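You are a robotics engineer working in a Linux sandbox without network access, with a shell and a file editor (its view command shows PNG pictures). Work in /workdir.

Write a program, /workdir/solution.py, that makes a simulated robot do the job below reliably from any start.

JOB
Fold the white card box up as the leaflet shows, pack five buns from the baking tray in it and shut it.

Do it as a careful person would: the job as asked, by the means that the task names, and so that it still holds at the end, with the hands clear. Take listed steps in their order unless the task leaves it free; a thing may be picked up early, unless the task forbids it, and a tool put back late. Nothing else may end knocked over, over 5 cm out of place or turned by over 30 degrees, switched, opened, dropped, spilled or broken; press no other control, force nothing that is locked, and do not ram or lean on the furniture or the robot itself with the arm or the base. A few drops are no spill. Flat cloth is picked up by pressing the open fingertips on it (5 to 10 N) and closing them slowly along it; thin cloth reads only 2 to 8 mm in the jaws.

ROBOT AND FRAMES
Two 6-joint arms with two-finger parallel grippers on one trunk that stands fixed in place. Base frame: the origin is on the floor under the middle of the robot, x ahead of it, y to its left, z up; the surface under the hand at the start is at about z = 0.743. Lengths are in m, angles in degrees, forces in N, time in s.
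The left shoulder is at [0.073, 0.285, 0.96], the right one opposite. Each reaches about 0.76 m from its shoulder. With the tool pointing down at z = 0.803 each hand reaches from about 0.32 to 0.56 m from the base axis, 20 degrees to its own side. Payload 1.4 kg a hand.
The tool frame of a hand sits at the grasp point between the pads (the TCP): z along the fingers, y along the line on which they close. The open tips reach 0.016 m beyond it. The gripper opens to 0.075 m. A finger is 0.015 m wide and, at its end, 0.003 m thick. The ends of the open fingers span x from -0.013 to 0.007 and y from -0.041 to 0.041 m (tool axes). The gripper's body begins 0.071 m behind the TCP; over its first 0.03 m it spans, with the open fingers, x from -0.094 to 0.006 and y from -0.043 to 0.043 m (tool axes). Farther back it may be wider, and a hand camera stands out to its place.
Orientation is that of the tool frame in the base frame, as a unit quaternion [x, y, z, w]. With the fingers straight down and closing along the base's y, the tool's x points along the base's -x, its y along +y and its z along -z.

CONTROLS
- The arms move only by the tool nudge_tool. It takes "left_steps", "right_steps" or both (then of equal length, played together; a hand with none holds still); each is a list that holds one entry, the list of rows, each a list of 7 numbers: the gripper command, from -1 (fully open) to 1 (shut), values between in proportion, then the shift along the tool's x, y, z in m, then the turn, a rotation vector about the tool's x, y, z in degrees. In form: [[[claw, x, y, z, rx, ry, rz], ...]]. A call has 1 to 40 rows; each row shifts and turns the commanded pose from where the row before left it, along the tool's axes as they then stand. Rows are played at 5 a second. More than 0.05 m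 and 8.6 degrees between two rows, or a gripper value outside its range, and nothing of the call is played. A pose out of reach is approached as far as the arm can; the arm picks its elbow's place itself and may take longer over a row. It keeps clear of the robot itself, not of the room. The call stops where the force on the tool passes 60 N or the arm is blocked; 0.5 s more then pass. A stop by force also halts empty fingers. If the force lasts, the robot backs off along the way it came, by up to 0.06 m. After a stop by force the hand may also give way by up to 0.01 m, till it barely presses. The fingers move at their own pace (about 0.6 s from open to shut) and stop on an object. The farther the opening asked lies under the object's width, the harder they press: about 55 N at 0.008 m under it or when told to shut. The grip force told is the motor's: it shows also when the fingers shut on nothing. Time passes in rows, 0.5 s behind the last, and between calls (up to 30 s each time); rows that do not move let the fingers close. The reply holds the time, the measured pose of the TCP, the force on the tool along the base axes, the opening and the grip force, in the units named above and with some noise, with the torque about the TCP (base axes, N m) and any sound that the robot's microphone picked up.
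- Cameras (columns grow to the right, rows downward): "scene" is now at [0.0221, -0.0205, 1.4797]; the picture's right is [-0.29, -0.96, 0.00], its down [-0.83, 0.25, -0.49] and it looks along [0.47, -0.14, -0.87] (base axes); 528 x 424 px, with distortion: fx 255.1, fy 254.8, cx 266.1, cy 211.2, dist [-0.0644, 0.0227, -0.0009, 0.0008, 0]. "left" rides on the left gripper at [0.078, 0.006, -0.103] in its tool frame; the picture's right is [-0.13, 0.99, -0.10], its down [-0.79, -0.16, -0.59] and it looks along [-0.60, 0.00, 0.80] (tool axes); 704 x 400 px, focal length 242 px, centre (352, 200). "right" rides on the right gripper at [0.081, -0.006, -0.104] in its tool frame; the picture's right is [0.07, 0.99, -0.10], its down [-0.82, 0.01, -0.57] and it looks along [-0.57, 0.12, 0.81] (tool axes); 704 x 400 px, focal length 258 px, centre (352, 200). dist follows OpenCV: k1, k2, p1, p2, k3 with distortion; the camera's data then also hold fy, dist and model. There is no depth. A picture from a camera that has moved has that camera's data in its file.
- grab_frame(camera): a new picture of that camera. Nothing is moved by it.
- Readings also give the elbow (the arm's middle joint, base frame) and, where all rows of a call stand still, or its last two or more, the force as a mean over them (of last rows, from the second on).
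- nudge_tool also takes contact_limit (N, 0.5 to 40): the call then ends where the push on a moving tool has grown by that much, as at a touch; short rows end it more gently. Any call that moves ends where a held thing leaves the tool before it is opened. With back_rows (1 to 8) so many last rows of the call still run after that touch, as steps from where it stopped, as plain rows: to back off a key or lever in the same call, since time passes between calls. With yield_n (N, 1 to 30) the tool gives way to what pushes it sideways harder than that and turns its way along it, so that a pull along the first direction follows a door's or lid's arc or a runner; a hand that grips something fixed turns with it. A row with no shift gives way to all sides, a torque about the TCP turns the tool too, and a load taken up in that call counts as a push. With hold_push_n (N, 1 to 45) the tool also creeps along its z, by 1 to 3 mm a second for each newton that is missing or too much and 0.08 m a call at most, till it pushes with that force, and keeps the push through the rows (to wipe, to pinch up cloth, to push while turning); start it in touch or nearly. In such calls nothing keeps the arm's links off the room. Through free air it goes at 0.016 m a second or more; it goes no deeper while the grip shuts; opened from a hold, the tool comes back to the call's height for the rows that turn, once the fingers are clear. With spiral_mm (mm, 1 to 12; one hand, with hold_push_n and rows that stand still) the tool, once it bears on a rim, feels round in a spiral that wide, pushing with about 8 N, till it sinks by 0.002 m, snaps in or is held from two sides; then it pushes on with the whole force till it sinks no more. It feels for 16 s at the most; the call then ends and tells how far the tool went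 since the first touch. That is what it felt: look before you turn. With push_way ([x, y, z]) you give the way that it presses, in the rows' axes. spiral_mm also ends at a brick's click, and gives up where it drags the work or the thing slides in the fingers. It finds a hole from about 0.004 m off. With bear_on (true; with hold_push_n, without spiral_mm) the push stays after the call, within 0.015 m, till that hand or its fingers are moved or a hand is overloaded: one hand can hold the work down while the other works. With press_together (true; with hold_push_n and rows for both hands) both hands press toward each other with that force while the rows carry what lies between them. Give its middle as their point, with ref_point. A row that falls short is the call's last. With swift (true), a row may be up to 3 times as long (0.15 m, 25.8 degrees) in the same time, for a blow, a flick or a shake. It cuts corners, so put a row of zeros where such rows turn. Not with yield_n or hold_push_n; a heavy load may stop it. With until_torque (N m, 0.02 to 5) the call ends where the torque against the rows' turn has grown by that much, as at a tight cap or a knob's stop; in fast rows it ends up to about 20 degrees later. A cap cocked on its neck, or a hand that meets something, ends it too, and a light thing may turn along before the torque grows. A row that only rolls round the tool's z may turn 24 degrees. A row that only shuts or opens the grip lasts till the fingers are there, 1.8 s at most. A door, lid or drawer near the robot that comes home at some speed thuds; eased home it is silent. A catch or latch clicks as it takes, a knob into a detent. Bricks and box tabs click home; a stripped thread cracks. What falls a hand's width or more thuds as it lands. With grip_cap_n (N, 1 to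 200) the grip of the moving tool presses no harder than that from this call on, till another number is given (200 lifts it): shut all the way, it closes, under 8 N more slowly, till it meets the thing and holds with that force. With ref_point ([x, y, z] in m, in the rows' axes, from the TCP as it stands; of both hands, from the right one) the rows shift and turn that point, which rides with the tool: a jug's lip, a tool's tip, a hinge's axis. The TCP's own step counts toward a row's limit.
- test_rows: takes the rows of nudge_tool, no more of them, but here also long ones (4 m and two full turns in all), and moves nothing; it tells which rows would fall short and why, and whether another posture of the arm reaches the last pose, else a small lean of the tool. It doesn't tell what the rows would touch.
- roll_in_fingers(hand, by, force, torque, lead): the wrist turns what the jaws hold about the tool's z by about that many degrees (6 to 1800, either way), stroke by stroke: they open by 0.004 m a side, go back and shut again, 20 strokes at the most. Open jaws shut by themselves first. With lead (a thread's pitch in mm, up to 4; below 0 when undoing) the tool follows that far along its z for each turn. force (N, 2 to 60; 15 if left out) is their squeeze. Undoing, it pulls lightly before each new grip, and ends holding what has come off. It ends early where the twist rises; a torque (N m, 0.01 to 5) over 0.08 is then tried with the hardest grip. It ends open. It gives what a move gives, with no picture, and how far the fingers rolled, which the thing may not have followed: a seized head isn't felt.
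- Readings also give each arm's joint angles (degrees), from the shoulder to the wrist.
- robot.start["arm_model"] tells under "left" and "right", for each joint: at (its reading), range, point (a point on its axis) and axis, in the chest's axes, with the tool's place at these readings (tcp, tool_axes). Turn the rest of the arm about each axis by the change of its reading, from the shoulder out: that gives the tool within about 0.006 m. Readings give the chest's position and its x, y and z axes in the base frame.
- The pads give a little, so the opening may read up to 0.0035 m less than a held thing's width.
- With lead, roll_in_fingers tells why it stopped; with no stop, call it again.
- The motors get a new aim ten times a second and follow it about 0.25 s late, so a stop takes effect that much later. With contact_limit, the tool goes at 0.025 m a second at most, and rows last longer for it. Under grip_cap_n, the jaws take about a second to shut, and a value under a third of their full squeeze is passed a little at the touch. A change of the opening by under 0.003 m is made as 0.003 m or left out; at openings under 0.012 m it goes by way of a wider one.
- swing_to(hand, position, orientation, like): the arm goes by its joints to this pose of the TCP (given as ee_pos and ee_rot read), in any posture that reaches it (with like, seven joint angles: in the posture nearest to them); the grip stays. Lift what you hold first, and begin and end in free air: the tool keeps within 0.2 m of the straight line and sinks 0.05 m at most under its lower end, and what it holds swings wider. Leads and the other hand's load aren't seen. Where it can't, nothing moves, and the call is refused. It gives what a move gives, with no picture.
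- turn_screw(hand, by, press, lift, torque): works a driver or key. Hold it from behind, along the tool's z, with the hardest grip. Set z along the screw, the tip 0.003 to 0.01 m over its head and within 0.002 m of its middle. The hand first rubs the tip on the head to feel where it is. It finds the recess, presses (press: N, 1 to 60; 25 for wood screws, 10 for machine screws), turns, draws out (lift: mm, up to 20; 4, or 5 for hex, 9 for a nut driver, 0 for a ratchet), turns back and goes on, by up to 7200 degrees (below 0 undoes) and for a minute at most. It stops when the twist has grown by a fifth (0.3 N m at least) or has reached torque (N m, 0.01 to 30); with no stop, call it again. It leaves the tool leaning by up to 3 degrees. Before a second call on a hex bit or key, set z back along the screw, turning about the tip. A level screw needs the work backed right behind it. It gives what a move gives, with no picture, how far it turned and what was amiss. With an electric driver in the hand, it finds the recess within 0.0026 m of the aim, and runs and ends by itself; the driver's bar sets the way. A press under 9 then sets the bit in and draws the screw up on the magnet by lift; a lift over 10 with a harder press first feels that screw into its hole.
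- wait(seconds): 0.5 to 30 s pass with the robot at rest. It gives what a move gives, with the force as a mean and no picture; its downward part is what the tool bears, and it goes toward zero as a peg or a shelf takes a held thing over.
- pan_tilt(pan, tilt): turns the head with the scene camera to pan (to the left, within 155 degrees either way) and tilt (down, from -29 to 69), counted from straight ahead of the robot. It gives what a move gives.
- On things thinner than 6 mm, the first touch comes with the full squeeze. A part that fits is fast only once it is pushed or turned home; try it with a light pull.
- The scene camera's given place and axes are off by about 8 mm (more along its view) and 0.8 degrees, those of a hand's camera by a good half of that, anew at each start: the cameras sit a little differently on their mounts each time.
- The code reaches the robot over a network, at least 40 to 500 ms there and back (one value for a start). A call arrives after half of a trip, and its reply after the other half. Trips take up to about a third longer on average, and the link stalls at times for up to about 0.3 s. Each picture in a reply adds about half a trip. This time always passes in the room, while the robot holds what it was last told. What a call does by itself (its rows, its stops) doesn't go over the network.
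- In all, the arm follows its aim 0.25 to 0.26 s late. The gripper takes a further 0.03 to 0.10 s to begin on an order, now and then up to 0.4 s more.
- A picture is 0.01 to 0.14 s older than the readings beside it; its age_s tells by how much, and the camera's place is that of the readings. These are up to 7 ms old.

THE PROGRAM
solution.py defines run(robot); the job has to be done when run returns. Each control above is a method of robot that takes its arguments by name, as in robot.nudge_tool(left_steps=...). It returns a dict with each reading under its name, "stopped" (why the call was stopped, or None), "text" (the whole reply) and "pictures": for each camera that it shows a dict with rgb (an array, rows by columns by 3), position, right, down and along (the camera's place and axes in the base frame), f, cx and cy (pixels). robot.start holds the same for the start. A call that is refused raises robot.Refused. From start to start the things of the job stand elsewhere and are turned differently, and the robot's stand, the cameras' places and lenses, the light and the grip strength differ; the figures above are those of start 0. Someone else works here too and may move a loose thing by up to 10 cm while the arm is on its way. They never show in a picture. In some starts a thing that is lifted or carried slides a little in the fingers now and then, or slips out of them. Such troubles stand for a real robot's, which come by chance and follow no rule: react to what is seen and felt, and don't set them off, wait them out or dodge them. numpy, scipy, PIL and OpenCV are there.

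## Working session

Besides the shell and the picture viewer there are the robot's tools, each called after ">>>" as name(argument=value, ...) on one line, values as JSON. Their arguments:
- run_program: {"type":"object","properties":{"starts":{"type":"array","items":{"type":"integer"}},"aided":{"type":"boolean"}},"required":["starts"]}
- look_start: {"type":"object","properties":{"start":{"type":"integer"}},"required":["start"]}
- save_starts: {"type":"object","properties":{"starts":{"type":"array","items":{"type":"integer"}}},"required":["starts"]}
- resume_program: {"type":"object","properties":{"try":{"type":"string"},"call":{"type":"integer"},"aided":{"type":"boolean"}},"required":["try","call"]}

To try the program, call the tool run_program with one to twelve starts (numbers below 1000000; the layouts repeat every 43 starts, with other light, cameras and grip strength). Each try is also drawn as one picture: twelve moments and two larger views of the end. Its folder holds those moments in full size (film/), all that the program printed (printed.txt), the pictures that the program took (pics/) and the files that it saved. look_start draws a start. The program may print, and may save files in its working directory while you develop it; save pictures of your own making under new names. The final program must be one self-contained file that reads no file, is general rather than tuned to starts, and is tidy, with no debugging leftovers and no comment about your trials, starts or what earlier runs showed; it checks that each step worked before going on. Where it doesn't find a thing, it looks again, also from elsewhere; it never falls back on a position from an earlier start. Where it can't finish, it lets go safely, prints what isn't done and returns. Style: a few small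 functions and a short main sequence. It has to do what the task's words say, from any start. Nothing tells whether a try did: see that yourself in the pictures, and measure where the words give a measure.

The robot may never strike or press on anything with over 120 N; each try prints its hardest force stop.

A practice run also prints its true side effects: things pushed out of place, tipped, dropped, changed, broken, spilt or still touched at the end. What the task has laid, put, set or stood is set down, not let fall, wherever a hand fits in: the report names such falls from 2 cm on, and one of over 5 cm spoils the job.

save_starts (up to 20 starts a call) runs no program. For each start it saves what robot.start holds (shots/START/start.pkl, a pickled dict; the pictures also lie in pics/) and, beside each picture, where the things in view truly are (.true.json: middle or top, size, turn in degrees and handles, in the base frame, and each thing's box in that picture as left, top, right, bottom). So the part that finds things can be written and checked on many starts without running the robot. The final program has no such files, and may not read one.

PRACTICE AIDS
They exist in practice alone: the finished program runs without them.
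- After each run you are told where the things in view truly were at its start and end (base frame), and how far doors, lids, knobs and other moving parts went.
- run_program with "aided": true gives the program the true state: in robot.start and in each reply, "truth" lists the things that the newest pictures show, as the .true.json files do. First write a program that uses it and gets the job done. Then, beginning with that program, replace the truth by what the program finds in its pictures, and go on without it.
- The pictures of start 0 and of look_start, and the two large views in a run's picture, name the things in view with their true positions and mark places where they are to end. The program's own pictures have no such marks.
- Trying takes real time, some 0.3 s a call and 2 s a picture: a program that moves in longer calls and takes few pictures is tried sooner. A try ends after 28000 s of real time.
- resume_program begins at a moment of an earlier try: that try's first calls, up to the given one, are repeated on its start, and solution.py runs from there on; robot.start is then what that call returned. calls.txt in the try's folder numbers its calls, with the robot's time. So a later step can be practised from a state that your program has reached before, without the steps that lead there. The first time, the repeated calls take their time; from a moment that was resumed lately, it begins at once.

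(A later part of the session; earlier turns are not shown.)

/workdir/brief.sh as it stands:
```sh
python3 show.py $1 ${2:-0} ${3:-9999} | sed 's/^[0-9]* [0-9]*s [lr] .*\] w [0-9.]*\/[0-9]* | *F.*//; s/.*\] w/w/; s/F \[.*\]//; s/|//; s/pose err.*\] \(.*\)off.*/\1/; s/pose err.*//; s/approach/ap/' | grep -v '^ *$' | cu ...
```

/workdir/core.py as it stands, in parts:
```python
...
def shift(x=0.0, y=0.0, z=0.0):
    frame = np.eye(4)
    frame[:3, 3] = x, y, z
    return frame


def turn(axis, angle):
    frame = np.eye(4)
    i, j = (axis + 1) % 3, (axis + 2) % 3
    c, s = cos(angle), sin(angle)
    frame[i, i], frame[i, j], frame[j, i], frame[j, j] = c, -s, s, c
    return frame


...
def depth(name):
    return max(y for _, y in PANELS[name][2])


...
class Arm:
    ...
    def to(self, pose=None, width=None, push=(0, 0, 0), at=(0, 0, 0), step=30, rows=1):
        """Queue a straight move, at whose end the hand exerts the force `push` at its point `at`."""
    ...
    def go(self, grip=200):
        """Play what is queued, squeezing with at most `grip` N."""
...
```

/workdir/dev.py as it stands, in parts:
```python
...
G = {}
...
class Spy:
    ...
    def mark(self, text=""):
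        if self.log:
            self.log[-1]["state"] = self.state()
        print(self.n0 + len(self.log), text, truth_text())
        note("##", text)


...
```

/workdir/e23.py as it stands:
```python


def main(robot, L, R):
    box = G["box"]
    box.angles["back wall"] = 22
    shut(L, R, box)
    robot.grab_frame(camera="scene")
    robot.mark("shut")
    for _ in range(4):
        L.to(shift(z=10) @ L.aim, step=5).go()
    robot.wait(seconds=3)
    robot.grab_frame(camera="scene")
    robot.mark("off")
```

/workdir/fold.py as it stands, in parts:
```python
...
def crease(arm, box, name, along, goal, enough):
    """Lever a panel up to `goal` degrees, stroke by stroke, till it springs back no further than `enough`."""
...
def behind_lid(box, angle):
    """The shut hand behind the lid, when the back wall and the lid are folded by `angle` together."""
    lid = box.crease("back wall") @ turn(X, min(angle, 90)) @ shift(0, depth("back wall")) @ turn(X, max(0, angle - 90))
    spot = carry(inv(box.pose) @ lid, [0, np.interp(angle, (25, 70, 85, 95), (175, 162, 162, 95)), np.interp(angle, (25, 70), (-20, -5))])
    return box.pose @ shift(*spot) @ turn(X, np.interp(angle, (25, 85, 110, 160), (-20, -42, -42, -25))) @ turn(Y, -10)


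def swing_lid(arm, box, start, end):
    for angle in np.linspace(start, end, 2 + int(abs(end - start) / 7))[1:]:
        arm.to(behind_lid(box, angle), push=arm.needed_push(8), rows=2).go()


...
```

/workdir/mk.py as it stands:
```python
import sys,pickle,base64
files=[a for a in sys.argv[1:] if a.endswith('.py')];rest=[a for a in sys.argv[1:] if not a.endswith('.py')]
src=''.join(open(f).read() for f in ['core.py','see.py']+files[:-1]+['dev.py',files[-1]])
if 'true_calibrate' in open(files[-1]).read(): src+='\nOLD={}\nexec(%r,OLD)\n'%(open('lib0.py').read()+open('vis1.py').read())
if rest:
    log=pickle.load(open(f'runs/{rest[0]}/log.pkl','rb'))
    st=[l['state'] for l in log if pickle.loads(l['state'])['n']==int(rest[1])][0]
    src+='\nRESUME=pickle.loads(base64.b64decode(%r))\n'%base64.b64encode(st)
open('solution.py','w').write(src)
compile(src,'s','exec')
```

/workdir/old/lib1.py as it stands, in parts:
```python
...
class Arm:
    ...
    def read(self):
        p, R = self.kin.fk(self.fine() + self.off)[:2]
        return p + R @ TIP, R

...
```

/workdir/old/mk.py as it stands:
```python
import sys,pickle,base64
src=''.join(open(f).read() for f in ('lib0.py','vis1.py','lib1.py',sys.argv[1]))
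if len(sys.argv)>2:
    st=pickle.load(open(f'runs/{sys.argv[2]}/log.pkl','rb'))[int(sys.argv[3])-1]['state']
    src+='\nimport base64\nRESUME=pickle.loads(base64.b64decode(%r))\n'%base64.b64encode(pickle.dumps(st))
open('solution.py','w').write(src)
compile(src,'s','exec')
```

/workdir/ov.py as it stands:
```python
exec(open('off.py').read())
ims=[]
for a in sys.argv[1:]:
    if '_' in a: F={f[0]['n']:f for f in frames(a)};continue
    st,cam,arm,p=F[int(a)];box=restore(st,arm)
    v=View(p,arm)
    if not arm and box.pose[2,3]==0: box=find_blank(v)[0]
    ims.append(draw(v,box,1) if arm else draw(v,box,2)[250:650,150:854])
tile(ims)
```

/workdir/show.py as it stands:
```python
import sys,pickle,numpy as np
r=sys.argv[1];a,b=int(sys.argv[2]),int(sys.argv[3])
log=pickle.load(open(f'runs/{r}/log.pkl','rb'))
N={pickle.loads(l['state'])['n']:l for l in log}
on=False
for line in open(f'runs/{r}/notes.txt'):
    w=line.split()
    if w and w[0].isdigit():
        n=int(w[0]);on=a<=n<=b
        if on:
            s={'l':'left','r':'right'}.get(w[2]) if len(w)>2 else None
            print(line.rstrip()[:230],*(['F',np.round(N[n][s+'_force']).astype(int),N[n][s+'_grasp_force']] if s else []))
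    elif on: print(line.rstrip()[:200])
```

>>> resume_program(try="058_start7", call=741, aided=true)

```text
start 7: the program ran to its end; ended at 998 s after 5 calls; force stops 0; side effects: none; picture: runs/064_start7/film.png
truly, at the start (base frame, m): white card box middle [0.414, 0.245, 0.733], turned -1.0 degrees; bun middle [0.472, -0.262, 0.748], turned 77.0 degrees; white card box inside top [0.414, 0.246, 0.734], turned -1.0 degrees; bun middle [0.467, -0.172, 0.748], turned -101.0 degrees; bun middle [0.406, -0.224, 0.748], turned 42.0 degrees; bun middle [0.528, -0.089, 0.748], turned -33.0 degrees; bun middle [0.431, -0.041, 0.748], turned 81.0 degrees; white card box front wall middle [0.412, 0.123, 0.733], turned to -0.0 degrees (shut 90.0, open 0.0); white card box left front ear middle [0.296, 0.124, 0.733], turned to -0.0 degrees (shut 90.0, open 0.0); white card box wall top middle [0.412, 0.096, 0.733], turned to -0.0 degrees (shut 90.0, open 0.0); baking tray middle [0.461, -0.153, 0.736], turned -12.0 degrees; white card box inner wall middle [0.412, 0.068, 0.733], turned to 0.0 degrees (shut 90.0, open 0.0); white card box left side middle [0.297, 0.246, 0.733], turned to 0.0 degrees (shut 90.0, open 0.0); white card box right front ear middle [0.528, 0.121, 0.733], turned to -0.0 degrees (shut 90.0, open 0.0); white card box right side middle [0.53, 0.243, 0.733], turned to 0.0 degrees (shut 90.0, open 0.0); white card box back wall middle [0.415, 0.366, 0.733], turned to -0.0 degrees (shut 90.0, open 0.0)
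truly, at the end (base frame, m): white card box middle [0.38, 0.149, 0.733], turned -15.0 degrees; white card box inside top [0.38, 0.151, 0.734], turned -15.0 degrees; bun middle [0.467, -0.172, 0.748], turned -101.0 degrees; bun middle [0.406, -0.224, 0.748], turned 42.0 degrees; bun middle [0.528, -0.089, 0.748], turned -33.0 degrees; bun middle [0.431, -0.041, 0.748], turned 81.0 degrees; white card box wall top middle [0.355, 0.059, 0.782], turned to 82.8 degrees (shut 90.0, open 0.0); white card box front wall middle [0.354, 0.056, 0.757], turned to 89.5 degrees (shut 90.0, open 0.0); white card box inner wall middle [0.356, 0.063, 0.758], turned to 96.2 degrees (shut 90.0, open 0.0); white card box left lid wing middle [0.355, 0.388, 0.803], turned to 90.1 degrees (shut 90.0, open 0.0); white card box lid middle [0.44, 0.369, 0.784], turned to -1.9 degrees (shut 90.0, open 0.0); white card box right side middle [0.469, 0.125, 0.757], turned to 88.7 degrees (shut 90.0, open 0.0); white card box left side middle [0.291, 0.174, 0.757], turned to 88.7 degrees (shut 90.0, open 0.0); white card box lid flap middle [0.461, 0.443, 0.834], turned to 93.1 degrees (shut 90.0, open 0.0); white card box left back ear middle [0.343, 0.26, 0.758], turned to 81.8 degrees (shut 90.0, open 0.0); white card box back wall middle [0.412, 0.264, 0.742], turned to 22.5 degrees (shut 90.0, open 0.0)
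truly, parts that move: white card box front wall turns from 90 (shut) to 0 (open) degrees: -0 at the start, -0 to 89.5 on the way, 89.5 at the end; white card box left front ear turns from 90 (shut) to 0 (open) degrees: -0 at the start, -0 to -0 on the way, -0 at the end; white card box wall top turns from 90 (shut) to 0 (open) degrees: -0 at the start, -0 to 82.8 on the way, 82.8 at the end; white card box inner wall turns from 90 (shut) to 0 (open) degrees: 0 at the start, 0 to 96.2 on the way, 96.2 at the end; white card box left side turns from 90 (shut) to 0 (open) degrees: 0 at the start, 0 to 88.7 on the way, 88.7 at the end; white card box right front ear turns from 90 (shut) to 0 (open) degrees: -0 at the start, -0 to -0 on the way, -0 at the end; white card box right side turns from 90 (shut) to 0 (open) degrees: 0 at the start, 0 to 88.7 on the way, 88.7 at the end; white card box back wall turns from 90 (shut) to 0 (open) degrees: -0 at the start, -0 to 22.5 on the way, 22.5 at the end
Traceback (most recent call last):
  File "solution.py", line 892, in run
    main(spy, G["left"], G["right"])
    ~~~~^^^^^^^^^^^^^^^^^^^^^^^^^^^^
  File "solution.py", line 919, in main
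    shut(L, R, box)
    ~~~~^^^^^^^^^^^
  File "solution.py", line 775, in shut
    arm.travel(behind_lid(box, start) @ shift(0, 15), behind_lid(box, start)[Z, 3] + 75, 0).go(30)
    ~~~~~~~~~~~~~~~~~~~~~~~~~~~~~~~~~~~~~~~~~~~~~~~~~~~~~~~~~~~~~~~~~~~~~~~~~~~~~~~~~~~~~~~~~~^^^^
  File "solution.py", line 258, in go
    self.fail("has no room for its work")
    ~~~~~~~~~^^^^^^^^^^^^^^^^^^^^^^^^^^^^
  File "solution.py", line 149, in fail
    raise Failed(f"the {self.side} arm {why}")
<run_path>.Failed: the left arm has no room for its work
```

```bash
cd /workdir && head -1 runs/064_start7/notes.txt; python3 show.py 064_start7 700 860
```

```text
ease [11, 4, 1, 2, 15, 27, 31, 34, 36, 37, 38] 43.18175421474311
745 998s r [   0 -104   29] err [ 0 -1 -9 -1 -1  0] w 0.0/0 | 380 149 733 -15 Ls89 Rs89 LB82 fw90 wt83 bw22 lid-2 Lw90 Rw93 fl93 F [ 0 -2  2] 29.0
   TEST left hand would fall short: row 19 (row 19: joint 4 at its end (1 is at the shoulder); short by 0.011 m and 5.0 degrees; another posture of the arm reaches the last pose)
```

```bash
cd /workdir && sed -i 's/(-20, -42, -42, -25))) @ turn(Y, -10)/(-20, -42, -42, -25))) @ turn(Y, -25)/' fold.py && sed -i 's/    box.angles\["back wall"\] = 22/    box.angles["back wall"] = 22\n    R.sent = R.reading()/' e23.py && python3 mk.py fold.py e23.py 058_start7 741
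```

```text
(no output)
```

>>> resume_program(try="058_start7", call=741, aided=true)

```text
start 7: the program ran to its end; ended at 1041 s after 75 calls; force stops 0; side effects: bun box roll is still touched; bun box lid is still touched; picture: runs/065_start7/film.png
truly, at the start (base frame, m): white card box middle [0.414, 0.245, 0.733], turned -1.0 degrees; bun middle [0.472, -0.262, 0.748], turned 77.0 degrees; white card box inside top [0.414, 0.246, 0.734], turned -1.0 degrees; bun middle [0.467, -0.172, 0.748], turned -101.0 degrees; bun middle [0.406, -0.224, 0.748], turned 42.0 degrees; bun middle [0.528, -0.089, 0.748], turned -33.0 degrees; bun middle [0.431, -0.041, 0.748], turned 81.0 degrees; white card box front wall middle [0.412, 0.123, 0.733], turned to -0.0 degrees (shut 90.0, open 0.0); white card box left front ear middle [0.296, 0.124, 0.733], turned to -0.0 degrees (shut 90.0, open 0.0); white card box wall top middle [0.412, 0.096, 0.733], turned to -0.0 degrees (shut 90.0, open 0.0); baking tray middle [0.461, -0.153, 0.736], turned -12.0 degrees; white card box inner wall middle [0.412, 0.068, 0.733], turned to 0.0 degrees (shut 90.0, open 0.0); white card box left side middle [0.297, 0.246, 0.733], turned to 0.0 degrees (shut 90.0, open 0.0); white card box right front ear middle [0.528, 0.121, 0.733], turned to -0.0 degrees (shut 90.0, open 0.0); white card box right side middle [0.53, 0.243, 0.733], turned to 0.0 degrees (shut 90.0, open 0.0); white card box back wall middle [0.415, 0.366, 0.733], turned to -0.0 degrees (shut 90.0, open 0.0)
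truly, at the end (base frame, m): white card box middle [0.381, 0.137, 0.733], turned -16.0 degrees; white card box inside top [0.382, 0.138, 0.734], turned -16.0 degrees; bun middle [0.467, -0.172, 0.748], turned -101.0 degrees; bun middle [0.406, -0.224, 0.748], turned 42.0 degrees; bun middle [0.528, -0.089, 0.748], turned -33.0 degrees; bun middle [0.431, -0.041, 0.748], turned 81.0 degrees; white card box wall top middle [0.355, 0.048, 0.782], turned to 82.5 degrees (shut 90.0, open 0.0); white card box lid middle [0.384, 0.147, 0.815], turned to 68.2 degrees (shut 90.0, open 0.0); white card box front wall middle [0.354, 0.044, 0.757], turned to 90.5 degrees (shut 90.0, open 0.0); white card box lid flap middle [0.358, 0.057, 0.83], turned to 84.1 degrees (shut 90.0, open 0.0); white card box inner wall middle [0.356, 0.051, 0.758], turned to 96.6 degrees (shut 90.0, open 0.0); white card box left lid wing middle [0.298, 0.162, 0.798], turned to 90.1 degrees (shut 90.0, open 0.0); white card box right lid wing middle [0.464, 0.114, 0.798], turned to 93.2 degrees (shut 90.0, open 0.0); white card box back wall middle [0.408, 0.229, 0.757], turned to 90.4 degrees (shut 90.0, open 0.0); white card box left side middle [0.293, 0.162, 0.757], turned to 88.9 degrees (shut 90.0, open 0.0); white card box left back ear middle [0.345, 0.244, 0.758], turned to 89.9 degrees (shut 90.0, open 0.0)
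truly, parts that move: white card box front wall turns from 90 (shut) to 0 (open) degrees: -0 at the start, -0 to 90.6 on the way, 90.5 at the end; white card box left front ear turns from 90 (shut) to 0 (open) degrees: -0 at the start, -0 to -0 on the way, -0 at the end; white card box wall top turns from 90 (shut) to 0 (open) degrees: -0 at the start, -0 to 82.8 on the way, 82.5 at the end; white card box inner wall turns from 90 (shut) to 0 (open) degrees: 0 at the start, 0 to 96.6 on the way, 96.6 at the end; white card box left side turns from 90 (shut) to 0 (open) degrees: 0 at the start, 0 to 88.9 on the way, 88.9 at the end; white card box right front ear turns from 90 (shut) to 0 (open) degrees: -0 at the start, -0 to -0 on the way, -0 at the end; white card box right side turns from 90 (shut) to 0 (open) degrees: 0 at the start, 0 to 88.8 on the way, 88.8 at the end; white card box back wall turns from 90 (shut) to 0 (open) degrees: -0 at the start, -0 to 90.5 on the way, 90.4 at the end
806 shut box 380 134 733 -16 Ls89 Rs?89 LF?90 RF?90 LB90 RB90 fw90 wt83 iw?96 bw90 lid75 Lw90 Rw93 fl84
816 off box 381 137 733 -16 Ls89 Rs?89 LF?90 RF?90 LB90 RB90 fw90 wt82 iw?96 bw90 lid68 Lw90 Rw93 fl84
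```

```bash
cd /workdir && head -1 runs/065_start7/notes.txt; python3 show.py 065_start7 700 860
```

```text
ease [23, 23, 24, 26, 35, 39, 42, 44, 45, 47, 45] 43.18175421474311
745 998s r [   1 -102   36] err [ 1  1 -2  0  0  0] w 0.0/0 | 380 149 733 -15 Ls89 Rs89 LB82 fw90 wt83 bw22 lid-2 Lw90 Rw93 fl93 F [ 0 -2  1] 29.0
747 1002s l [  1 328  63] err [1 1 3 1 0 0] w 0.0/0 | F [1 0 2] 28.6
749 1003s l [  1 302  90] err [ 1  1 -1  0  1  0] w 0.0/0 | 379 144 733 -16 bw27 F [ 5  3 -1] 28.5
751 1004s l [  0 287 115] err [0 0 0 1 1 0] w 0.0/0 | 378 143 733 -16 bw29 lid4 F [ 1  0 -1] 28.7
753 1006s l [  1 273 138] err [1 4 2 1 0 0] w 0.0/0 | 379 143 735 -16 tilt 1 LB83 RB83 bw32 lid6 F [ 2  1 -2] 27.8
755 1006s l [  0 250 156] err [0 0 0 1 1 0] w 0.0/0 | 378 143 733 -16 LB85 RB85 bw43 lid4 F [2 3 1] 28.3
757 1008s l [ -1 228 172] err [-1  0  0  0  1  0] w 0.0/0 | LB86 RB86 bw50 F [-4 -3 -2] 29.0
759 1008s l [  0 204 184] err [ 0  0 -1  0  1  0] w 0.0/0 | LB87 RB87 bw56 F [ 1  0 -1] 28.3
761 1010s l [  2 180 195] err [2 0 0 1 0 0] w 0.0/0 | 379 143 733 -16 bw62 lid5 F [2 2 1] 29.1
763 1011s l [  1 157 202] err [ 1  2 -2  1  0  0] w 0.0/0 | LB88 RB88 bw68 lid6 F [0 2 0] 27.9
765 1012s l [  0 131 209] err [ 0 -1  0  0  1  0] w 0.0/0 | bw74 lid8 F [4 2 1] 28.6
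767 1013s l [  0 106 188] err [ 0 -1  0  0  0  0] w 0.0/0 | LB89 RB89 bw80 lid9 F [2 2 0] 28.8
769 1014s l [  0  94 148] err [0 1 3 0 0 0] w 0.0/0 | bw84 F [1 1 2] 28.2
771 1015s l [ -1  82 142] err [-1  1 -2  0  1  0] w 0.0/0 | 378 143 733 -16 LB90 RB90 bw89 F [2 2 0] 28.6
773 1016s l [  2  73 140] err [ 2  2 -1  1  0  0] w 0.0/0 | bw90 lid12 F [2 2 1] 28.2
775 1017s l [  1  62 138] err [1 1 0 1 0 0] w 0.0/0 | 378 143 734 -16 tilt 1 lid19 F [3 4 0] 28.6
777 1018s l [  1  51 134] err [ 1  1  1  0  0 -1] w 0.0/0 | 378 142 734 -16 lid26 F [2 3 0] 28.5
779 1019s l [  1  41 127] err [1 0 0 0 0 0] w 0.0/0 | lid34 F [5 1 0] 28.5
781 1020s l [ -1  33 120] err [-1  0 -1  0  0  0] w 0.0/0 | 377 142 733 -15 lid41 F [0 2 0] 28.3
783 1021s l [ -1  25 112] err [-1  0 -1  0  0  0] w 0.0/0 | 376 142 733 -15 lid48 F [2 1 0] 28.3
785 1022s l [ -1  18 104] err [-1  0  1  0  0  0] w 0.0/0 | lid54 F [1 2 2] 28.1
787 1023s l [-1 11 93] err [-1 -2 -1  0  0  0] w 0.0/0 | lid63 F [4 2 1] 28.9
790 1025s r [  0 -84  57] err [ 0 -1 -3  0  0  0] w 0.0/0 | F [-3 -2  0] 29.1
792 1026s l [ 0  5 89] err [ 0 -3  3 -1  0 -1] w 0.0/0 | 376 138 733 -15 lid66 F [2 0 1] 28.5
794 1027s l [ 0  4 86] err [ 0 -1  8 -1  0 -1] w 0.0/0 | lid68 fl90 F [-3  2  6] 28.3
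796 1028s l [ 0  3 82] err [ 0  0 12 -1  0  0] w 0.0/0 | fw89 lid70 fl85 F [-2  5 14] 28.8
799 1030s r [   0 -105   47] err [ 0 -2  9  0  1  1] w 0.0/0 | 379 135 733 -16 fw91 lid75 fl84 F [ -7 -10  12] 29.3
801 1031s l [ 5  1 74] err [ 5 -1 15 -1 -1  0] w 0.0/0 | fw90 F [-5  8 20] 28.3
803 1032s l [ 5  1 73] err [ 5 -1 25 -3 -1  0] w 0.0/0 | F [-6 12 26] 28.7
805 1033s l [ 5  1 73] err [ 5 -1 28 -3 -1  0] w 0.0/0 | 380 134 733 -16 F [-7 12 28] 28.4
## shut
808 1034s l [ 5  1 75] err [ 5 -1 20 -3 -1  0] w 0.0/0 | fw91 F [-5  6 11] 28.2
810 1035s l [ 5  1 76] err [ 5 -1 11 -2  0  0] w 0.0/0 | 380 135 733 -16 F [-2  4  4] 28.5
812 1036s l [ 6  3 79] err [ 6  2  4  0 -1  0] w 0.0/0 | 381 137 733 -16 fw90 wt82 lid74 F [ 0  0 -3] 28.5
814 1038s l [ 5  4 87] err [ 5  2  2  1 -1  0] w 0.0/0 | lid68 F [1 0 1] 28.2
815 wait |
## off
```

```bash
cd /workdir && python3 - <<'E'
s=open('fold.py').read()
s=s.replace('''    lid = box.crease("back wall") @ turn(X, min(angle, 90)) @ shift(0, depth("back wall")) @ turn(X, max(0, angle - 90))
''','''    wall = np.interp(angle, (0, 90, 150, 164, 174, 180), (0, 90, 90, 79, 79, 92))
    lid = box.crease("back wall") @ turn(X, wall) @ shift(0, depth("back wall")) @ turn(X, angle - wall)
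''')
open('fold.py','w').write(s)
E
cat > e24.py <<'E'


def main(robot, L, R):
    box = G["box"]
    swing_lid(L, box, 155, 164)
    swing_lid(L, box, 164, 174)
    swing_lid(L, box, 174, 184)
    swing_lid(L, box, 184, 186)
    robot.mark("shut")
    for _ in range(4):
        L.to(shift(z=12) @ L.aim, step=5).go()
    robot.wait(seconds=10)
    robot.grab_frame(camera="scene")
    robot.mark("off")
E
python3 mk.py fold.py e24.py 065_start7 788
```

```text
(no output)
```

>>> resume_program(try="065_start7", call=788, aided=true)

```text
start 7: the program ran to its end; ended at 1046 s after 26 calls; force stops 0; side effects: bun box front is still touched; bun box lid is still touched; picture: runs/066_start7/film.png
truly, at the start (base frame, m): white card box middle [0.414, 0.245, 0.733], turned -1.0 degrees; bun middle [0.472, -0.262, 0.748], turned 77.0 degrees; white card box inside top [0.414, 0.246, 0.734], turned -1.0 degrees; bun middle [0.467, -0.172, 0.748], turned -101.0 degrees; bun middle [0.406, -0.224, 0.748], turned 42.0 degrees; bun middle [0.528, -0.089, 0.748], turned -33.0 degrees; bun middle [0.431, -0.041, 0.748], turned 81.0 degrees; white card box front wall middle [0.412, 0.123, 0.733], turned to -0.0 degrees (shut 90.0, open 0.0); white card box left front ear middle [0.296, 0.124, 0.733], turned to -0.0 degrees (shut 90.0, open 0.0); white card box wall top middle [0.412, 0.096, 0.733], turned to -0.0 degrees (shut 90.0, open 0.0); baking tray middle [0.461, -0.153, 0.736], turned -12.0 degrees; white card box inner wall middle [0.412, 0.068, 0.733], turned to 0.0 degrees (shut 90.0, open 0.0); white card box left side middle [0.297, 0.246, 0.733], turned to 0.0 degrees (shut 90.0, open 0.0); white card box right front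 ear middle [0.528, 0.121, 0.733], turned to -0.0 degrees (shut 90.0, open 0.0); white card box right side middle [0.53, 0.243, 0.733], turned to 0.0 degrees (shut 90.0, open 0.0); white card box back wall middle [0.415, 0.366, 0.733], turned to -0.0 degrees (shut 90.0, open 0.0)
truly, at the end (base frame, m): white card box middle [0.377, 0.141, 0.733], turned -15.0 degrees; white card box inside top [0.378, 0.143, 0.734], turned -15.0 degrees; bun middle [0.467, -0.172, 0.748], turned -101.0 degrees; bun middle [0.406, -0.224, 0.748], turned 42.0 degrees; bun middle [0.528, -0.089, 0.748], turned -33.0 degrees; bun middle [0.431, -0.041, 0.748], turned 81.0 degrees; white card box wall top middle [0.353, 0.051, 0.782], turned to 82.7 degrees (shut 90.0, open 0.0); white card box lid middle [0.381, 0.153, 0.819], turned to 66.2 degrees (shut 90.0, open 0.0); white card box front wall middle [0.352, 0.047, 0.757], turned to 89.5 degrees (shut 90.0, open 0.0); white card box inner wall middle [0.354, 0.054, 0.758], turned to 96.4 degrees (shut 90.0, open 0.0); white card box lid flap middle [0.357, 0.066, 0.837], turned to 93.1 degrees (shut 90.0, open 0.0); white card box left lid wing middle [0.294, 0.166, 0.802], turned to 90.1 degrees (shut 90.0, open 0.0); white card box right lid wing middle [0.461, 0.121, 0.802], turned to 93.2 degrees (shut 90.0, open 0.0); white card box back wall middle [0.402, 0.234, 0.757], turned to 89.9 degrees (shut 90.0, open 0.0); white card box left side middle [0.289, 0.165, 0.757], turned to 88.7 degrees (shut 90.0, open 0.0); white card box right side middle [0.466, 0.117, 0.757], turned to 88.7 degrees (shut 90.0, open 0.0)
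truly, parts that move: white card box front wall turns from 90 (shut) to 0 (open) degrees: -0 at the start, -0 to 89.5 on the way, 89.5 at the end; white card box left front ear turns from 90 (shut) to 0 (open) degrees: -0 at the start, -0 to -0 on the way, -0 at the end; white card box wall top turns from 90 (shut) to 0 (open) degrees: -0 at the start, -0 to 82.8 on the way, 82.7 at the end; white card box inner wall turns from 90 (shut) to 0 (open) degrees: 0 at the start, 0 to 96.4 on the way, 96.4 at the end; white card box left side turns from 90 (shut) to 0 (open) degrees: 0 at the start, 0 to 88.7 on the way, 88.7 at the end; white card box right front ear turns from 90 (shut) to 0 (open) degrees: -0 at the start, -0 to -0 on the way, -0 at the end; white card box right side turns from 90 (shut) to 0 (open) degrees: 0 at the start, 0 to 88.7 on the way, 88.7 at the end; white card box back wall turns from 90 (shut) to 0 (open) degrees: -0 at the start, -0 to 90.6 on the way, 89.9 at the end
804 shut box 377 141 733 -15 Ls89 Rs?89 LF?90 RF?90 LB?90 RB91 fw90 wt83 iw96 bw91 lid76 Lw90 Rw93 fl94
814 off box 377 141 733 -15 Ls89 Rs89 LF?90 RF?90 LB?90 RB?91 fw90 wt83 iw96 bw90 lid66 Lw90 Rw93 fl93
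```

```bash
cd /workdir && python3 show.py 066_start7 700 860
```

```text
792 1024s l [-1 10 90] err [-1 -6  3 -1  0 -1] w 0.0/0 | 376 142 733 -15 Ls89 RB90 fw90 wt83 iw96 bw90 lid65 Lw90 Rw93 fl93 F [2 0 2] 28.2
794 1026s l [ 0 11 83] err [ 0 -5  3 -1  0 -1] w 0.0/0 | lid70 F [-1 -1  2] 28.4
796 1027s l [ 0 11 73] err [ 0 -2  1  0  0 -1] w 0.0/0 | lid77 F [ 2 -1  2] 28.3
798 1028s l [ 0 11 71] err [ 0 -1  8  0  0  0] w 0.0/0 | F [-3  1  8] 28.8
800 1029s l [ 0 10 71] err [ 0  9 14 -1  1  1] w 0.0/0 | bw91 fl94 F [-6 10 20] 28.2
802 1030s l [ 1  9 70] err [ 1 10 22 -1  0  1] w 0.0/0 | 377 142 733 -15 lid76 F [-8 14 28] 28.7
804 1031s l [ 0  9 68] err [ 0  9 23 -1  1  1] w 0.0/0 | 377 141 733 -15 RB91 F [-8 14 30] 28.6
## shut
806 1032s l [ 2  8 72] err [ 2  9 15  0  0  1] w 0.0/0 | F [-2  9 10] 28.4
808 1033s l [ 2  9 73] err [2 9 4 1 0 1] w 0.0/0 | F [0 4 3] 27.9
810 1034s l [ 3  6 80] err [ 3  6 -1  1  0  1] w 0.0/0 | bw90 lid73 fl93 F [ 3  0 -1] 29.2
812 1036s l [ 3  4 92] err [3 5 0 1 0 0] w 0.0/0 | lid66 F [0 1 0] 28.5
813 wait |
## off
```

```bash
cd /workdir && python3 - <<'E'
s=open('fold.py').read()
s=s.replace('''    wall = np.interp(angle, (0, 90, 150, 164, 174, 180), (0, 90, 90, 79, 79, 92))
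''','''    wall = min(angle, 90)
''')
open('fold.py','w').write(s)
E
cat > e24.py <<'E'


def main(robot, L, R):
    box = G["box"]
    def front(y, z):
        return box.pose @ shift(0, y, z) @ turn(X, 45) @ turn(Y, -10)
    swing_lid(L, box, 155, 166)
    R.to(front(-112, 40)).to(front(-112, 68)).to(front(-84, 68), step=6).go(30)
    swing_lid(L, box, 166, 172)
    R.to(front(-112, 68), step=6).to(front(-125, 90)).go(30)
    swing_lid(L, box, 172, 182)
    swing_lid(L, box, 182, 184)
    robot.grab_frame(camera="scene")
    robot.mark("shut")
    for _ in range(5):
        L.to(shift(z=12) @ L.aim, step=5).go()
    robot.wait(seconds=10)
    robot.grab_frame(camera="scene")
    robot.mark("off")
E
python3 mk.py fold.py e24.py 065_start7 788
```

```text
(no output)
```

>>> resume_program(try="065_start7", call=788, aided=true)

```text
start 7: the program ran to its end; ended at 1050 s after 31 calls; force stops 0; side effects: bun box lid is still touched; picture: runs/067_start7/film.png
truly, at the start (base frame, m): white card box middle [0.414, 0.245, 0.733], turned -1.0 degrees; bun middle [0.472, -0.262, 0.748], turned 77.0 degrees; white card box inside top [0.414, 0.246, 0.734], turned -1.0 degrees; bun middle [0.467, -0.172, 0.748], turned -101.0 degrees; bun middle [0.406, -0.224, 0.748], turned 42.0 degrees; bun middle [0.528, -0.089, 0.748], turned -33.0 degrees; bun middle [0.431, -0.041, 0.748], turned 81.0 degrees; white card box front wall middle [0.412, 0.123, 0.733], turned to -0.0 degrees (shut 90.0, open 0.0); white card box left front ear middle [0.296, 0.124, 0.733], turned to -0.0 degrees (shut 90.0, open 0.0); white card box wall top middle [0.412, 0.096, 0.733], turned to -0.0 degrees (shut 90.0, open 0.0); baking tray middle [0.461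, -0.153, 0.736], turned -12.0 degrees; white card box inner wall middle [0.412, 0.068, 0.733], turned to 0.0 degrees (shut 90.0, open 0.0); white card box left side middle [0.297, 0.246, 0.733], turned to 0.0 degrees (shut 90.0, open 0.0); white card box right front ear middle [0.528, 0.121, 0.733], turned to -0.0 degrees (shut 90.0, open 0.0); white card box right side middle [0.53, 0.243, 0.733], turned to 0.0 degrees (shut 90.0, open 0.0); white card box back wall middle [0.415, 0.366, 0.733], turned to -0.0 degrees (shut 90.0, open 0.0)
truly, at the end (base frame, m): white card box middle [0.376, 0.139, 0.733], turned -15.0 degrees; white card box inside top [0.377, 0.141, 0.734], turned -15.0 degrees; bun middle [0.467, -0.172, 0.748], turned -101.0 degrees; bun middle [0.406, -0.224, 0.748], turned 42.0 degrees; bun middle [0.528, -0.089, 0.748], turned -33.0 degrees; bun middle [0.431, -0.041, 0.748], turned 81.0 degrees; white card box lid middle [0.382, 0.161, 0.827], turned to 66.3 degrees (shut 90.0, open 0.0); white card box wall top middle [0.352, 0.049, 0.782], turned to 82.7 degrees (shut 90.0, open 0.0); white card box lid flap middle [0.359, 0.076, 0.855], turned to 92.9 degrees (shut 90.0, open 0.0); white card box front wall middle [0.351, 0.045, 0.757], turned to 89.5 degrees (shut 90.0, open 0.0); white card box inner wall middle [0.353, 0.052, 0.758], turned to 96.4 degrees (shut 90.0, open 0.0); white card box left lid wing middle [0.295, 0.171, 0.812], turned to 90.1 degrees (shut 90.0, open 0.0); white card box right lid wing middle [0.462, 0.127, 0.812], turned to 93.1 degrees (shut 90.0, open 0.0); white card box back wall middle [0.402, 0.235, 0.757], turned to 83.6 degrees (shut 90.0, open 0.0); white card box left side middle [0.287, 0.163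, 0.757], turned to 89.4 degrees (shut 90.0, open 0.0); white card box right side middle [0.465, 0.115, 0.757], turned to 89.4 degrees (shut 90.0, open 0.0)
truly, parts that move: white card box front wall turns from 90 (shut) to 0 (open) degrees: -0 at the start, -0 to 89.5 on the way, 89.5 at the end; white card box left front ear turns from 90 (shut) to 0 (open) degrees: -0 at the start, -0 to -0 on the way, -0 at the end; white card box wall top turns from 90 (shut) to 0 (open) degrees: -0 at the start, -0 to 82.7 on the way, 82.7 at the end; white card box inner wall turns from 90 (shut) to 0 (open) degrees: 0 at the start, 0 to 96.4 on the way, 96.4 at the end; white card box left side turns from 90 (shut) to 0 (open) degrees: 0 at the start, 0 to 89.4 on the way, 89.4 at the end; white card box right front ear turns from 90 (shut) to 0 (open) degrees: -0 at the start, -0 to -0 on the way, -0 at the end; white card box right side turns from 90 (shut) to 0 (open) degrees: 0 at the start, 0 to 89.4 on the way, 89.4 at the end; white card box back wall turns from 90 (shut) to 0 (open) degrees: -0 at the start, -0 to 90.5 on the way, 83.6 at the end
807 shut box 377 141 733 -15 Ls89 Rs89 LF?90 RF?90 LB?90 RB90 fw90 wt83 iw96 bw90 lid92 Lw90 Rw93 fl93
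819 off box 376 139 733 -15 Ls89 Rs89 LF?90 RF?90 LB?90 RB89 fw90 wt83 iw96 bw84 lid66 Lw90 Rw93 fl93
```

```bash
cd /workdir && python3 show.py 067_start7 700 860
```

```text
792 1024s l [-1  8 86] err [-1 -1  0  0  0  0] w 0.0/0 | 376 142 733 -15 Ls89 RB90 fw90 wt83 iw96 bw90 lid68 Lw90 Rw93 fl93 F [1 2 3] 28.7
794 1026s l [ 0  5 79] err [ 0 -1  1  0  0  0] w 0.0/0 | lid74 F [-1  2  2] 28.6
796 1028s r [  0 -88  61] err [ 0 -4 -7 -1  1  0] w 0.0/0 | fl104 F [-2 -2  1] 29.3
798 1029s l [ 0  3 71] err [ 0 -1  3  0  0  0] w 0.0/0 | lid79 fl106 F [-1  1  3] 28.6
800 1030s r [   1 -126   87] err [ 1 -1 -3  0  0  0] w 0.0/0 | 377 142 733 -15 fl96 F [ 1  3 -3] 29.3
802 1031s l [ 0  1 60] err [ 0 -1  0  0  0  0] w 0.0/0 | 377 141 733 -15 lid86 fl93 F [-1  2  2] 28.8
804 1032s l [ 0  0 54] err [ 0 -1  2  0  0  0] w 0.0/0 | lid91 F [-1  2  3] 28.6
806 1034s l [ 0  0 52] err [ 0 -1  4  0  0  0] w 0.0/0 | lid92 F [-2  2  8] 28.1
## shut
809 1035s l [ 1  2 61] err [1 1 1 0 0 0] w 0.0/0 | lid87 F [ 3 -1 -1] 29.1
811 1036s l [ 1  2 72] err [1 1 0 0 0 0] w 0.0/0 | bw88 lid82 F [-1  0 -2] 28.9
813 1037s l [ 2  2 84] err [2 1 0 0 0 0] w 0.0/0 | 377 140 733 -15 RB89 bw86 lid76 F [ 0  0 -1] 28.8
815 1038s l [ 2  2 96] err [2 0 0 0 0 0] w 0.0/0 | 376 139 733 -15 bw85 lid71 F [ 2  0 -1] 28.9
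817 1040s l [  2   2 107] err [ 2  1 -1  0  0  0] w 0.0/0 | bw84 lid66 F [0 0 0] 28.2
818 wait |
## off
```

```bash
cd /workdir && cat e19.py e21.py; for r in 054 055 056 057; do echo "== $r"; tail -22 runs/${r}_start7/solution.py | grep -A12 "def main" | cut -c1-150 | grep -v RESUME; bash brief.sh ${r}_start7 | cut -c1-1500; done; cat off.py
```

```text
def main(robot, L, R):
    box = G["box"]
    arm = R
    way = turn(Y, -20)
    def hand(y, z, tilt, width):
        return stance(box.pose @ shift(0, y - 96.5, z), tilt, width) @ way
    for y, z, w, f, g in [(-1, 5, 0, 5, 40), (-1, 5, 0, 0, 200), (-1, 5, 0, 0, 200), (-1, 5, 16, 0, 200), (-1, 25, 16, -15, 200), (-1, 25, 16, -20, 200), (-1, 25, 0, 0, 200), (-1, 15, 0, 25, 30), (-1, 10, 0, 45, 30), (-1, 10, 0, 45, 20), (-1, 5, 0, 5, 200)]:
        arm.to(hand(y, z, 0, max(w, 10)), w, (0, 1, -f), rows=6).go(g)
        glance(arm)
    robot.mark("rolled")
    R.to().to(width=25, rows=3).go()
    glance(R)
    robot.mark("off")


def main(robot, L, R):
    park(L), park(R)
    for name, way in (("yaw90", turn(Z, 90)), ("yaw-90", turn(Z, -90)), ("yaw0", turn(Z, 0)), ("yaw90 pitch", turn(Y, 14) @ turn(Z, 90))):
        for z in (640, 700, 760, 830):
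            out = []
            for y in (0, 120, 240, 330, 420, 520):
                poses = [shift(400, 300, 850), shift(400, y, z) @ way] + [shift(x, y, z) @ way for x in range(390, 100, -10)]
                rows, sent = [], L.sent
                for p in poses:
                    w = twist(inv(sent @ TOOL) @ p @ TOOL)
                    rows.append(np.r_[-1, w[:3] / 1000, w[3:]].tolist())
                    sent = p
                t = robot.real.test_rows(left_steps=[rows])["text"]
                m = re.search(r"\(row (\d+): ([^;]*)", t)
                out.append(f"{poses[int(m[1]) - 1][0, 3]:.0f}{'B' if 'body' in m[2] else 'j' + m[2][6] if 'joint' in m[2] else '?'}" if m else "-")
            print(name, z, *out)
== 054
def main(robot, L, R):
    box = G["box"]
    R.to(shift(z=40) @ R.aim)
    park(R)
    L.sent = L.reading()
    L.forget()
    L.to(shift(z=70) @ L.aim).go()
    box.angles.update({"front wall": 89, "wall top": 89, "inner wall": 91, "left side": 89, "right side": 89, "left front ear": 90, "right front ear":
    look(L, box)
    slide(L, box, shift(405, 140, box.level(0)))
    robot.mark("slid")
    crease(L, box, "lid flap", 0, 168, 90)
    robot.mark("flap")
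w 74.7/75 397 205 733 -23 Ls89 Rs89 RF90 LB81 RB81 fw89 wt88 iw91 0.1; look 0.81 LF 90/82 LB 86/81 ;w 2.3/0 395 206 733 -24 31.5;w 74.5/75 408 139 733 0 0.0; look 0.71 LF 90/82 LB 86/81 ;
## slid; ap 0.82 LF 90/82 LB 86/81 ;w 64.9/52 408 140 733 0 19.3;w 64.2/52 fl14 18.7;w 62.6/52 fl28 20.3;w 60.3/52 fl42 11.5;w 57.0/40 fl54 6.2;w 74.7/75 fl28 0.0; look 0.91 LF 90/82 LB 86/81 ; ap 0.83 LF 90/82 LB 86/81 ;w 59.8/40 fl53 8.4;w 52.9/40 fl73 7.2;w 41.4/40 fl96 0.0;w 75.0/75 fl54 0.2; look 0.89 LF 90/82 LB 86/81 fl 59/54 ; ap 0.80 LF 90/82 LB 86/81 fl 59/54 ;w 43.0/13 fl88 0.0;w 28.8/13 fl125 4.0;w 13.1/13 fl162 1.0;w 75.0/75 fl93 0.2; look 0.88 LF 90/82 LB 86/81 ;
## flap; ap 0.83 LF 90/82 LB 86/81 ; TEST left hand would fall short: row 9, 10 (row 9: the arm would meet the robot's body;;
== 055
def main(robot, L, R):
    park(L), park(R)
    for name, way in (("yaw90", turn(Z, 90)), ("yaw-90", turn(Z, -90)), ("yaw0", turn(Z, 0)), ("yaw90 pitch", turn(Y, 14) @ turn(Z, 90))):
        for z in (640, 700, 760, 830):
            out = []
            for y in (0, 120, 240, 330, 420, 520):
                poses = [shift(400, 300, 850), shift(400, y, z) @ way] + [shift(x, y, z) @ way for x in range(390, 100, -10)]
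                rows, sent = [], L.sent
                for p in poses:
                    w = twist(inv(sent @ TOOL) @ p @ TOOL)
                    rows.append(np.r_[-1, w[:3] / 1000, w[3:]].tolist())
                    sent = p
                t = robot.real.test_rows(left_steps=[rows])["text"]
w 75.0/75 414 245 733 -1 0.0;
== 056
def main(robot, L, R):
    box = G["box"]
    crease(L, box, "right lid wing", -100, 165, 84)
    robot.mark("Rw")
    slide(L, box, shift(430, 140, box.level(0)))
    robot.mark("slid")
    crease(L, box, "left lid wing", 100, 165, 84)
    robot.mark("Lw")
    slide(L, box, shift(380, 150, box.level(0)) @ turn(Z, -15))
    robot.mark("slid")

w 75.0/75 408 140 733 0 Ls89 Rs89 LB81 RB81 wt88 fl93 0.1; ap 0.87 LF 90/82 LB 86/81 ;w 63.7/52 409 140 733 0 3.2;w 61.9/52 Rw15 20.0;w 60.3/52 Rw29 17.7;w 58.2/52 Rw41 11.5;w 41.6/40 Rw20 0.0; look 0.84 LF 90/82 LB 86/81 ; ap 0.93 LF 90/82 LB 86/81 ;w 63.7/40 Rw21 15.5;w 58.7/40 Rw44 10.7;w 54.1/40 Rw60 6.6;w 46.5/40 408 139 733 1 Rw68 6.3;w 46.2/40 Rw69 5.1;w 75.0/75 Rw37 0.1; look 0.92 LF 90/82 LB 86/81 ; ap 0.87 LF 90/82 LB 86/81 ;w 56.6/14 Rw61 8.2;w 48.5/14 Rw82 5.8;w 35.9/14 Rw106 0.3;w 19.8/14 Rw137 4.8;w 75.0/75 Rw82 0.1; look 0.89 LF 90/82 LB 86/81 ; ap 0.85 LF 90/82 LB 86/81 ;w 38.6/15 Rw100 0.0;w 23.0/15 409 139 733 1 Rw151 2.2;w 14.7/15 Rw161 0.0;w 75.0/75 Rw93 0.1; look 0.84 LF 90/82 LB 86/81 ;
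## Rw;w 2.3/0 410 139 733 1 28.2;w 75.0/75 429 142 733 0 0.1; look 0.84 LF 90/82 LB 86/81 ;
## slid; ap 0.78 LF 90/82 LB 86/81 ; TEST left hand would fall short: row 10 (row 10: the arm would meet the robot's body; s;
== 057
def main(robot, L, R):
    box = G["box"]
    robot.mark("slid")
    crease(L, box, "left lid wing", 100, 165, 84)
    robot.mark("Lw")
    slide(L, box, shift(380, 150, box.level(0)) @ turn(Z, -15))
    robot.mark("slid")

w 75.0/75 429 142 733 0 Ls89 Rs89 LB81 RB81 Rw93 fl93 0.0; ap 0.80 LF 90/82 LB 86/81 ;w 62.6/52 Lw15 19.5;w 60.7/52 Lw29 19.0;w 58.7/52 Lw42 12.0;w 41.9/40 429 142 733 1 Lw21 0.0; look 0.59 LF 90/82 LB 86/81 Lw -2/21 ; ap 0.64 LF 90/82 LB 86/81 Lw -2/21 ;w 62.8/52 428 142 733 1 18.8;w 60.3/52 Lw36 19.6;w 56.6/52 Lw52 16.6;w 52.9/52 Lw66 0.0;w 46.2/40 Lw79 7.0;w 43.2/40 Lw76 6.9;w 74.7/75 428 142 733 0 Lw41 0.0; look 0.68 LF 90/82 LB 86/81 Lw 9/41 ; ap 0.53 LF 90/82 LB 86/81 Lw 9/41 ;w 57.0/40 428 142 733 1 0.1;w 49.0/40 Lw68 5.8;w 40.0/40 Lw90 0.2;w 39.8/40 Lw96 0.0;w 74.7/75 Lw54 0.0; look 0.69 LF 90/82 LB 86/81 Lw 49/54 ; ap 0.63 LF 90/82 LB 86/81 Lw 49/54 ;w 36.3/15 Lw102 5.4;w 29.2/15 Lw128 5.2;w 15.0/15 Lw160 0.7;w 14.5/15 Lw159 0.0;w 74.7/75 Lw91 0.0; look 0.79 LF 90/82 LB 86/81 Lw 87/91 ;
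## Lw;w 75.0/75 378 149 733 -15 0.0; look 0.70 LF 90/82 LB 86/81 Lw 87/91 ;
## slid;
import pickle,sys,time,types
exec(open('core.py').read()+open('see.py').read()+open('dev.py').read())
def frames(run):
    log=pickle.load(open(f'runs/{run}/log.pkl','rb'))
    for l in log:
        if l['call']=='grab_frame':
            st=pickle.loads(l['state'])
            TRUE.clear();TRUE.update(st['true'])
            cam=list(l['pictures'])[0]
            arm=None
            if cam!='scene':
                arm=Arm(types.SimpleNamespace(start=st['start']),cam)
                arm.state=st[cam]
            yield st,cam,arm,l['pictures'][cam]
def draw(view,box,scale=2):
    im=cv2.resize(view.rgb[...,::-1],None,fx=scale,fy=scale,interpolation=cv2.INTER_CUBIC)
    view.card=view.cardness(box)
    px,ac,sight,like=view.profiles(box,np.linspace(-2,2,9))
    for p,a,s,l in zip(px,ac,sight,like.max(1)):
        if s: cv2.circle(im,tuple(np.int32(np.round(((p+.5)*scale-.5)*16))),20,(0,200,0) if l>.08 else (0,0,255),-1,cv2.LINE_AA,4)
    return im
def restore(st,arm):
    box=Box(np.eye(4));box.__dict__.update(st['box']);box.angles=dict(box.angles)
    if arm: arm.__dict__.update(arm.state)
    return box
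def tile(ims,cols=2):
    h,w=max(i.shape[0] for i in ims),max(i.shape[1] for i in ims)
    ims=[np.pad(i,((0,h-i.shape[0]),(0,w-i.shape[1]),(0,0))) for i in ims];ims+=[ims[0]*0]*(-len(ims)%cols)
    cv2.imwrite('v/a.png',np.vstack([np.hstack(ims[i:i+cols]) for i in range(0,len(ims),cols)]))
```

```bash
cd /workdir && grep -n -B1 "look" runs/054_start7/notes.txt | cut -c1-120; grep -B1 "look" runs/057_start7/notes.txt | cut -c1-120
```

```text
4-443 663s l [55 33 96] err [ 0 -1  1  0  0  0] w 74.3/75 |
5:    look 0.81 pose err [-2.4  1.   0.6 -0.3] LF 90/82 LB 86/81 off [ 0.   0.  -0.  -0.   0.3  0. ]
--
8-450 677s l [93  2 92] err [ 0  2 -3  0  0  0] w 74.5/75 |
9:    look 0.71 pose err [-2.7 -0.7  0.6  0.1] LF 90/82 LB 86/81 off [-0.   0.1  0.1 -0.1  0.  -0. ]
--
21-472 704s l [-14 480  95] err [0 0 0 0 0 0] w 74.7/75 |
22:    look 0.91 pose err [0.3 3.  0.6 0.1] LF 90/82 LB 86/81 off [ 0.   0.   0.   0.1 -0.  -0. ]
--
32-492 724s l [-12 476  95] err [2 2 0 0 0 0] w 75.0/75 |
33:    look 0.89 pose err [ 0.5  3.3  0.6 -0. ] LF 90/82 LB 86/81 fl 59/54 off [ 0.  0.  0.  0. -0. -0.]
--
43-512 743s l [-13 331  96] err [2 2 1 0 0 0] w 75.0/75 |
44:    look 0.88 pose err [0.8 3.  0.6 0. ] LF 90/82 LB 86/81 off [ 0.   0.   0.   0.   0.1 -0. ]
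627 867s l [-37 232  96] err [1 1 1 0 0 0] w 75.0/75 |
    look 0.59 pose err [-0.8  0.8  0.6 -0.5] LF 90/82 LB 86/81 Lw -2/21 off [-0.   0.1  0.1 -0.  -0.  -0. ]
--
649 889s l [-37 229  95] err [ 1 -2  0  0  0  0] w 74.7/75 |
    look 0.68 pose err [-0.2  0.1  0.6  0.3] LF 90/82 LB 86/81 Lw 9/41 off [-0.   0.1  0.1 -0.1  0.   0. ]
--
669 909s l [-156  236   95] err [1 4 0 0 0 0] w 74.7/75 |
    look 0.69 pose err [1.3 2.  0.6 0.4] LF 90/82 LB 86/81 Lw 49/54 off [-0.   0.1  0.1  0.1 -0.   0. ]
--
689 930s l [-147  234   96] err [-1  2  1  0  0  0] w 74.7/75 |
    look 0.79 pose err [0.6 2.2 0.6 0.2] LF 90/82 LB 86/81 Lw 87/91 off [-0.   0.1  0.1  0.  -0.   0. ]
--
696 941s l [-54 128  95] err [-1  0  0  0  0  0] w 75.0/75 |
    look 0.70 pose err [-2.2  3.2  0.6 -0.4] LF 90/82 LB 86/81 Lw 87/91 off [-0.   0.   0.   0.   0.2  0. ]
```

```bash
cd /workdir && python3 ov.py 057_start7 628 650 670 690
```

```text
(no output)
```

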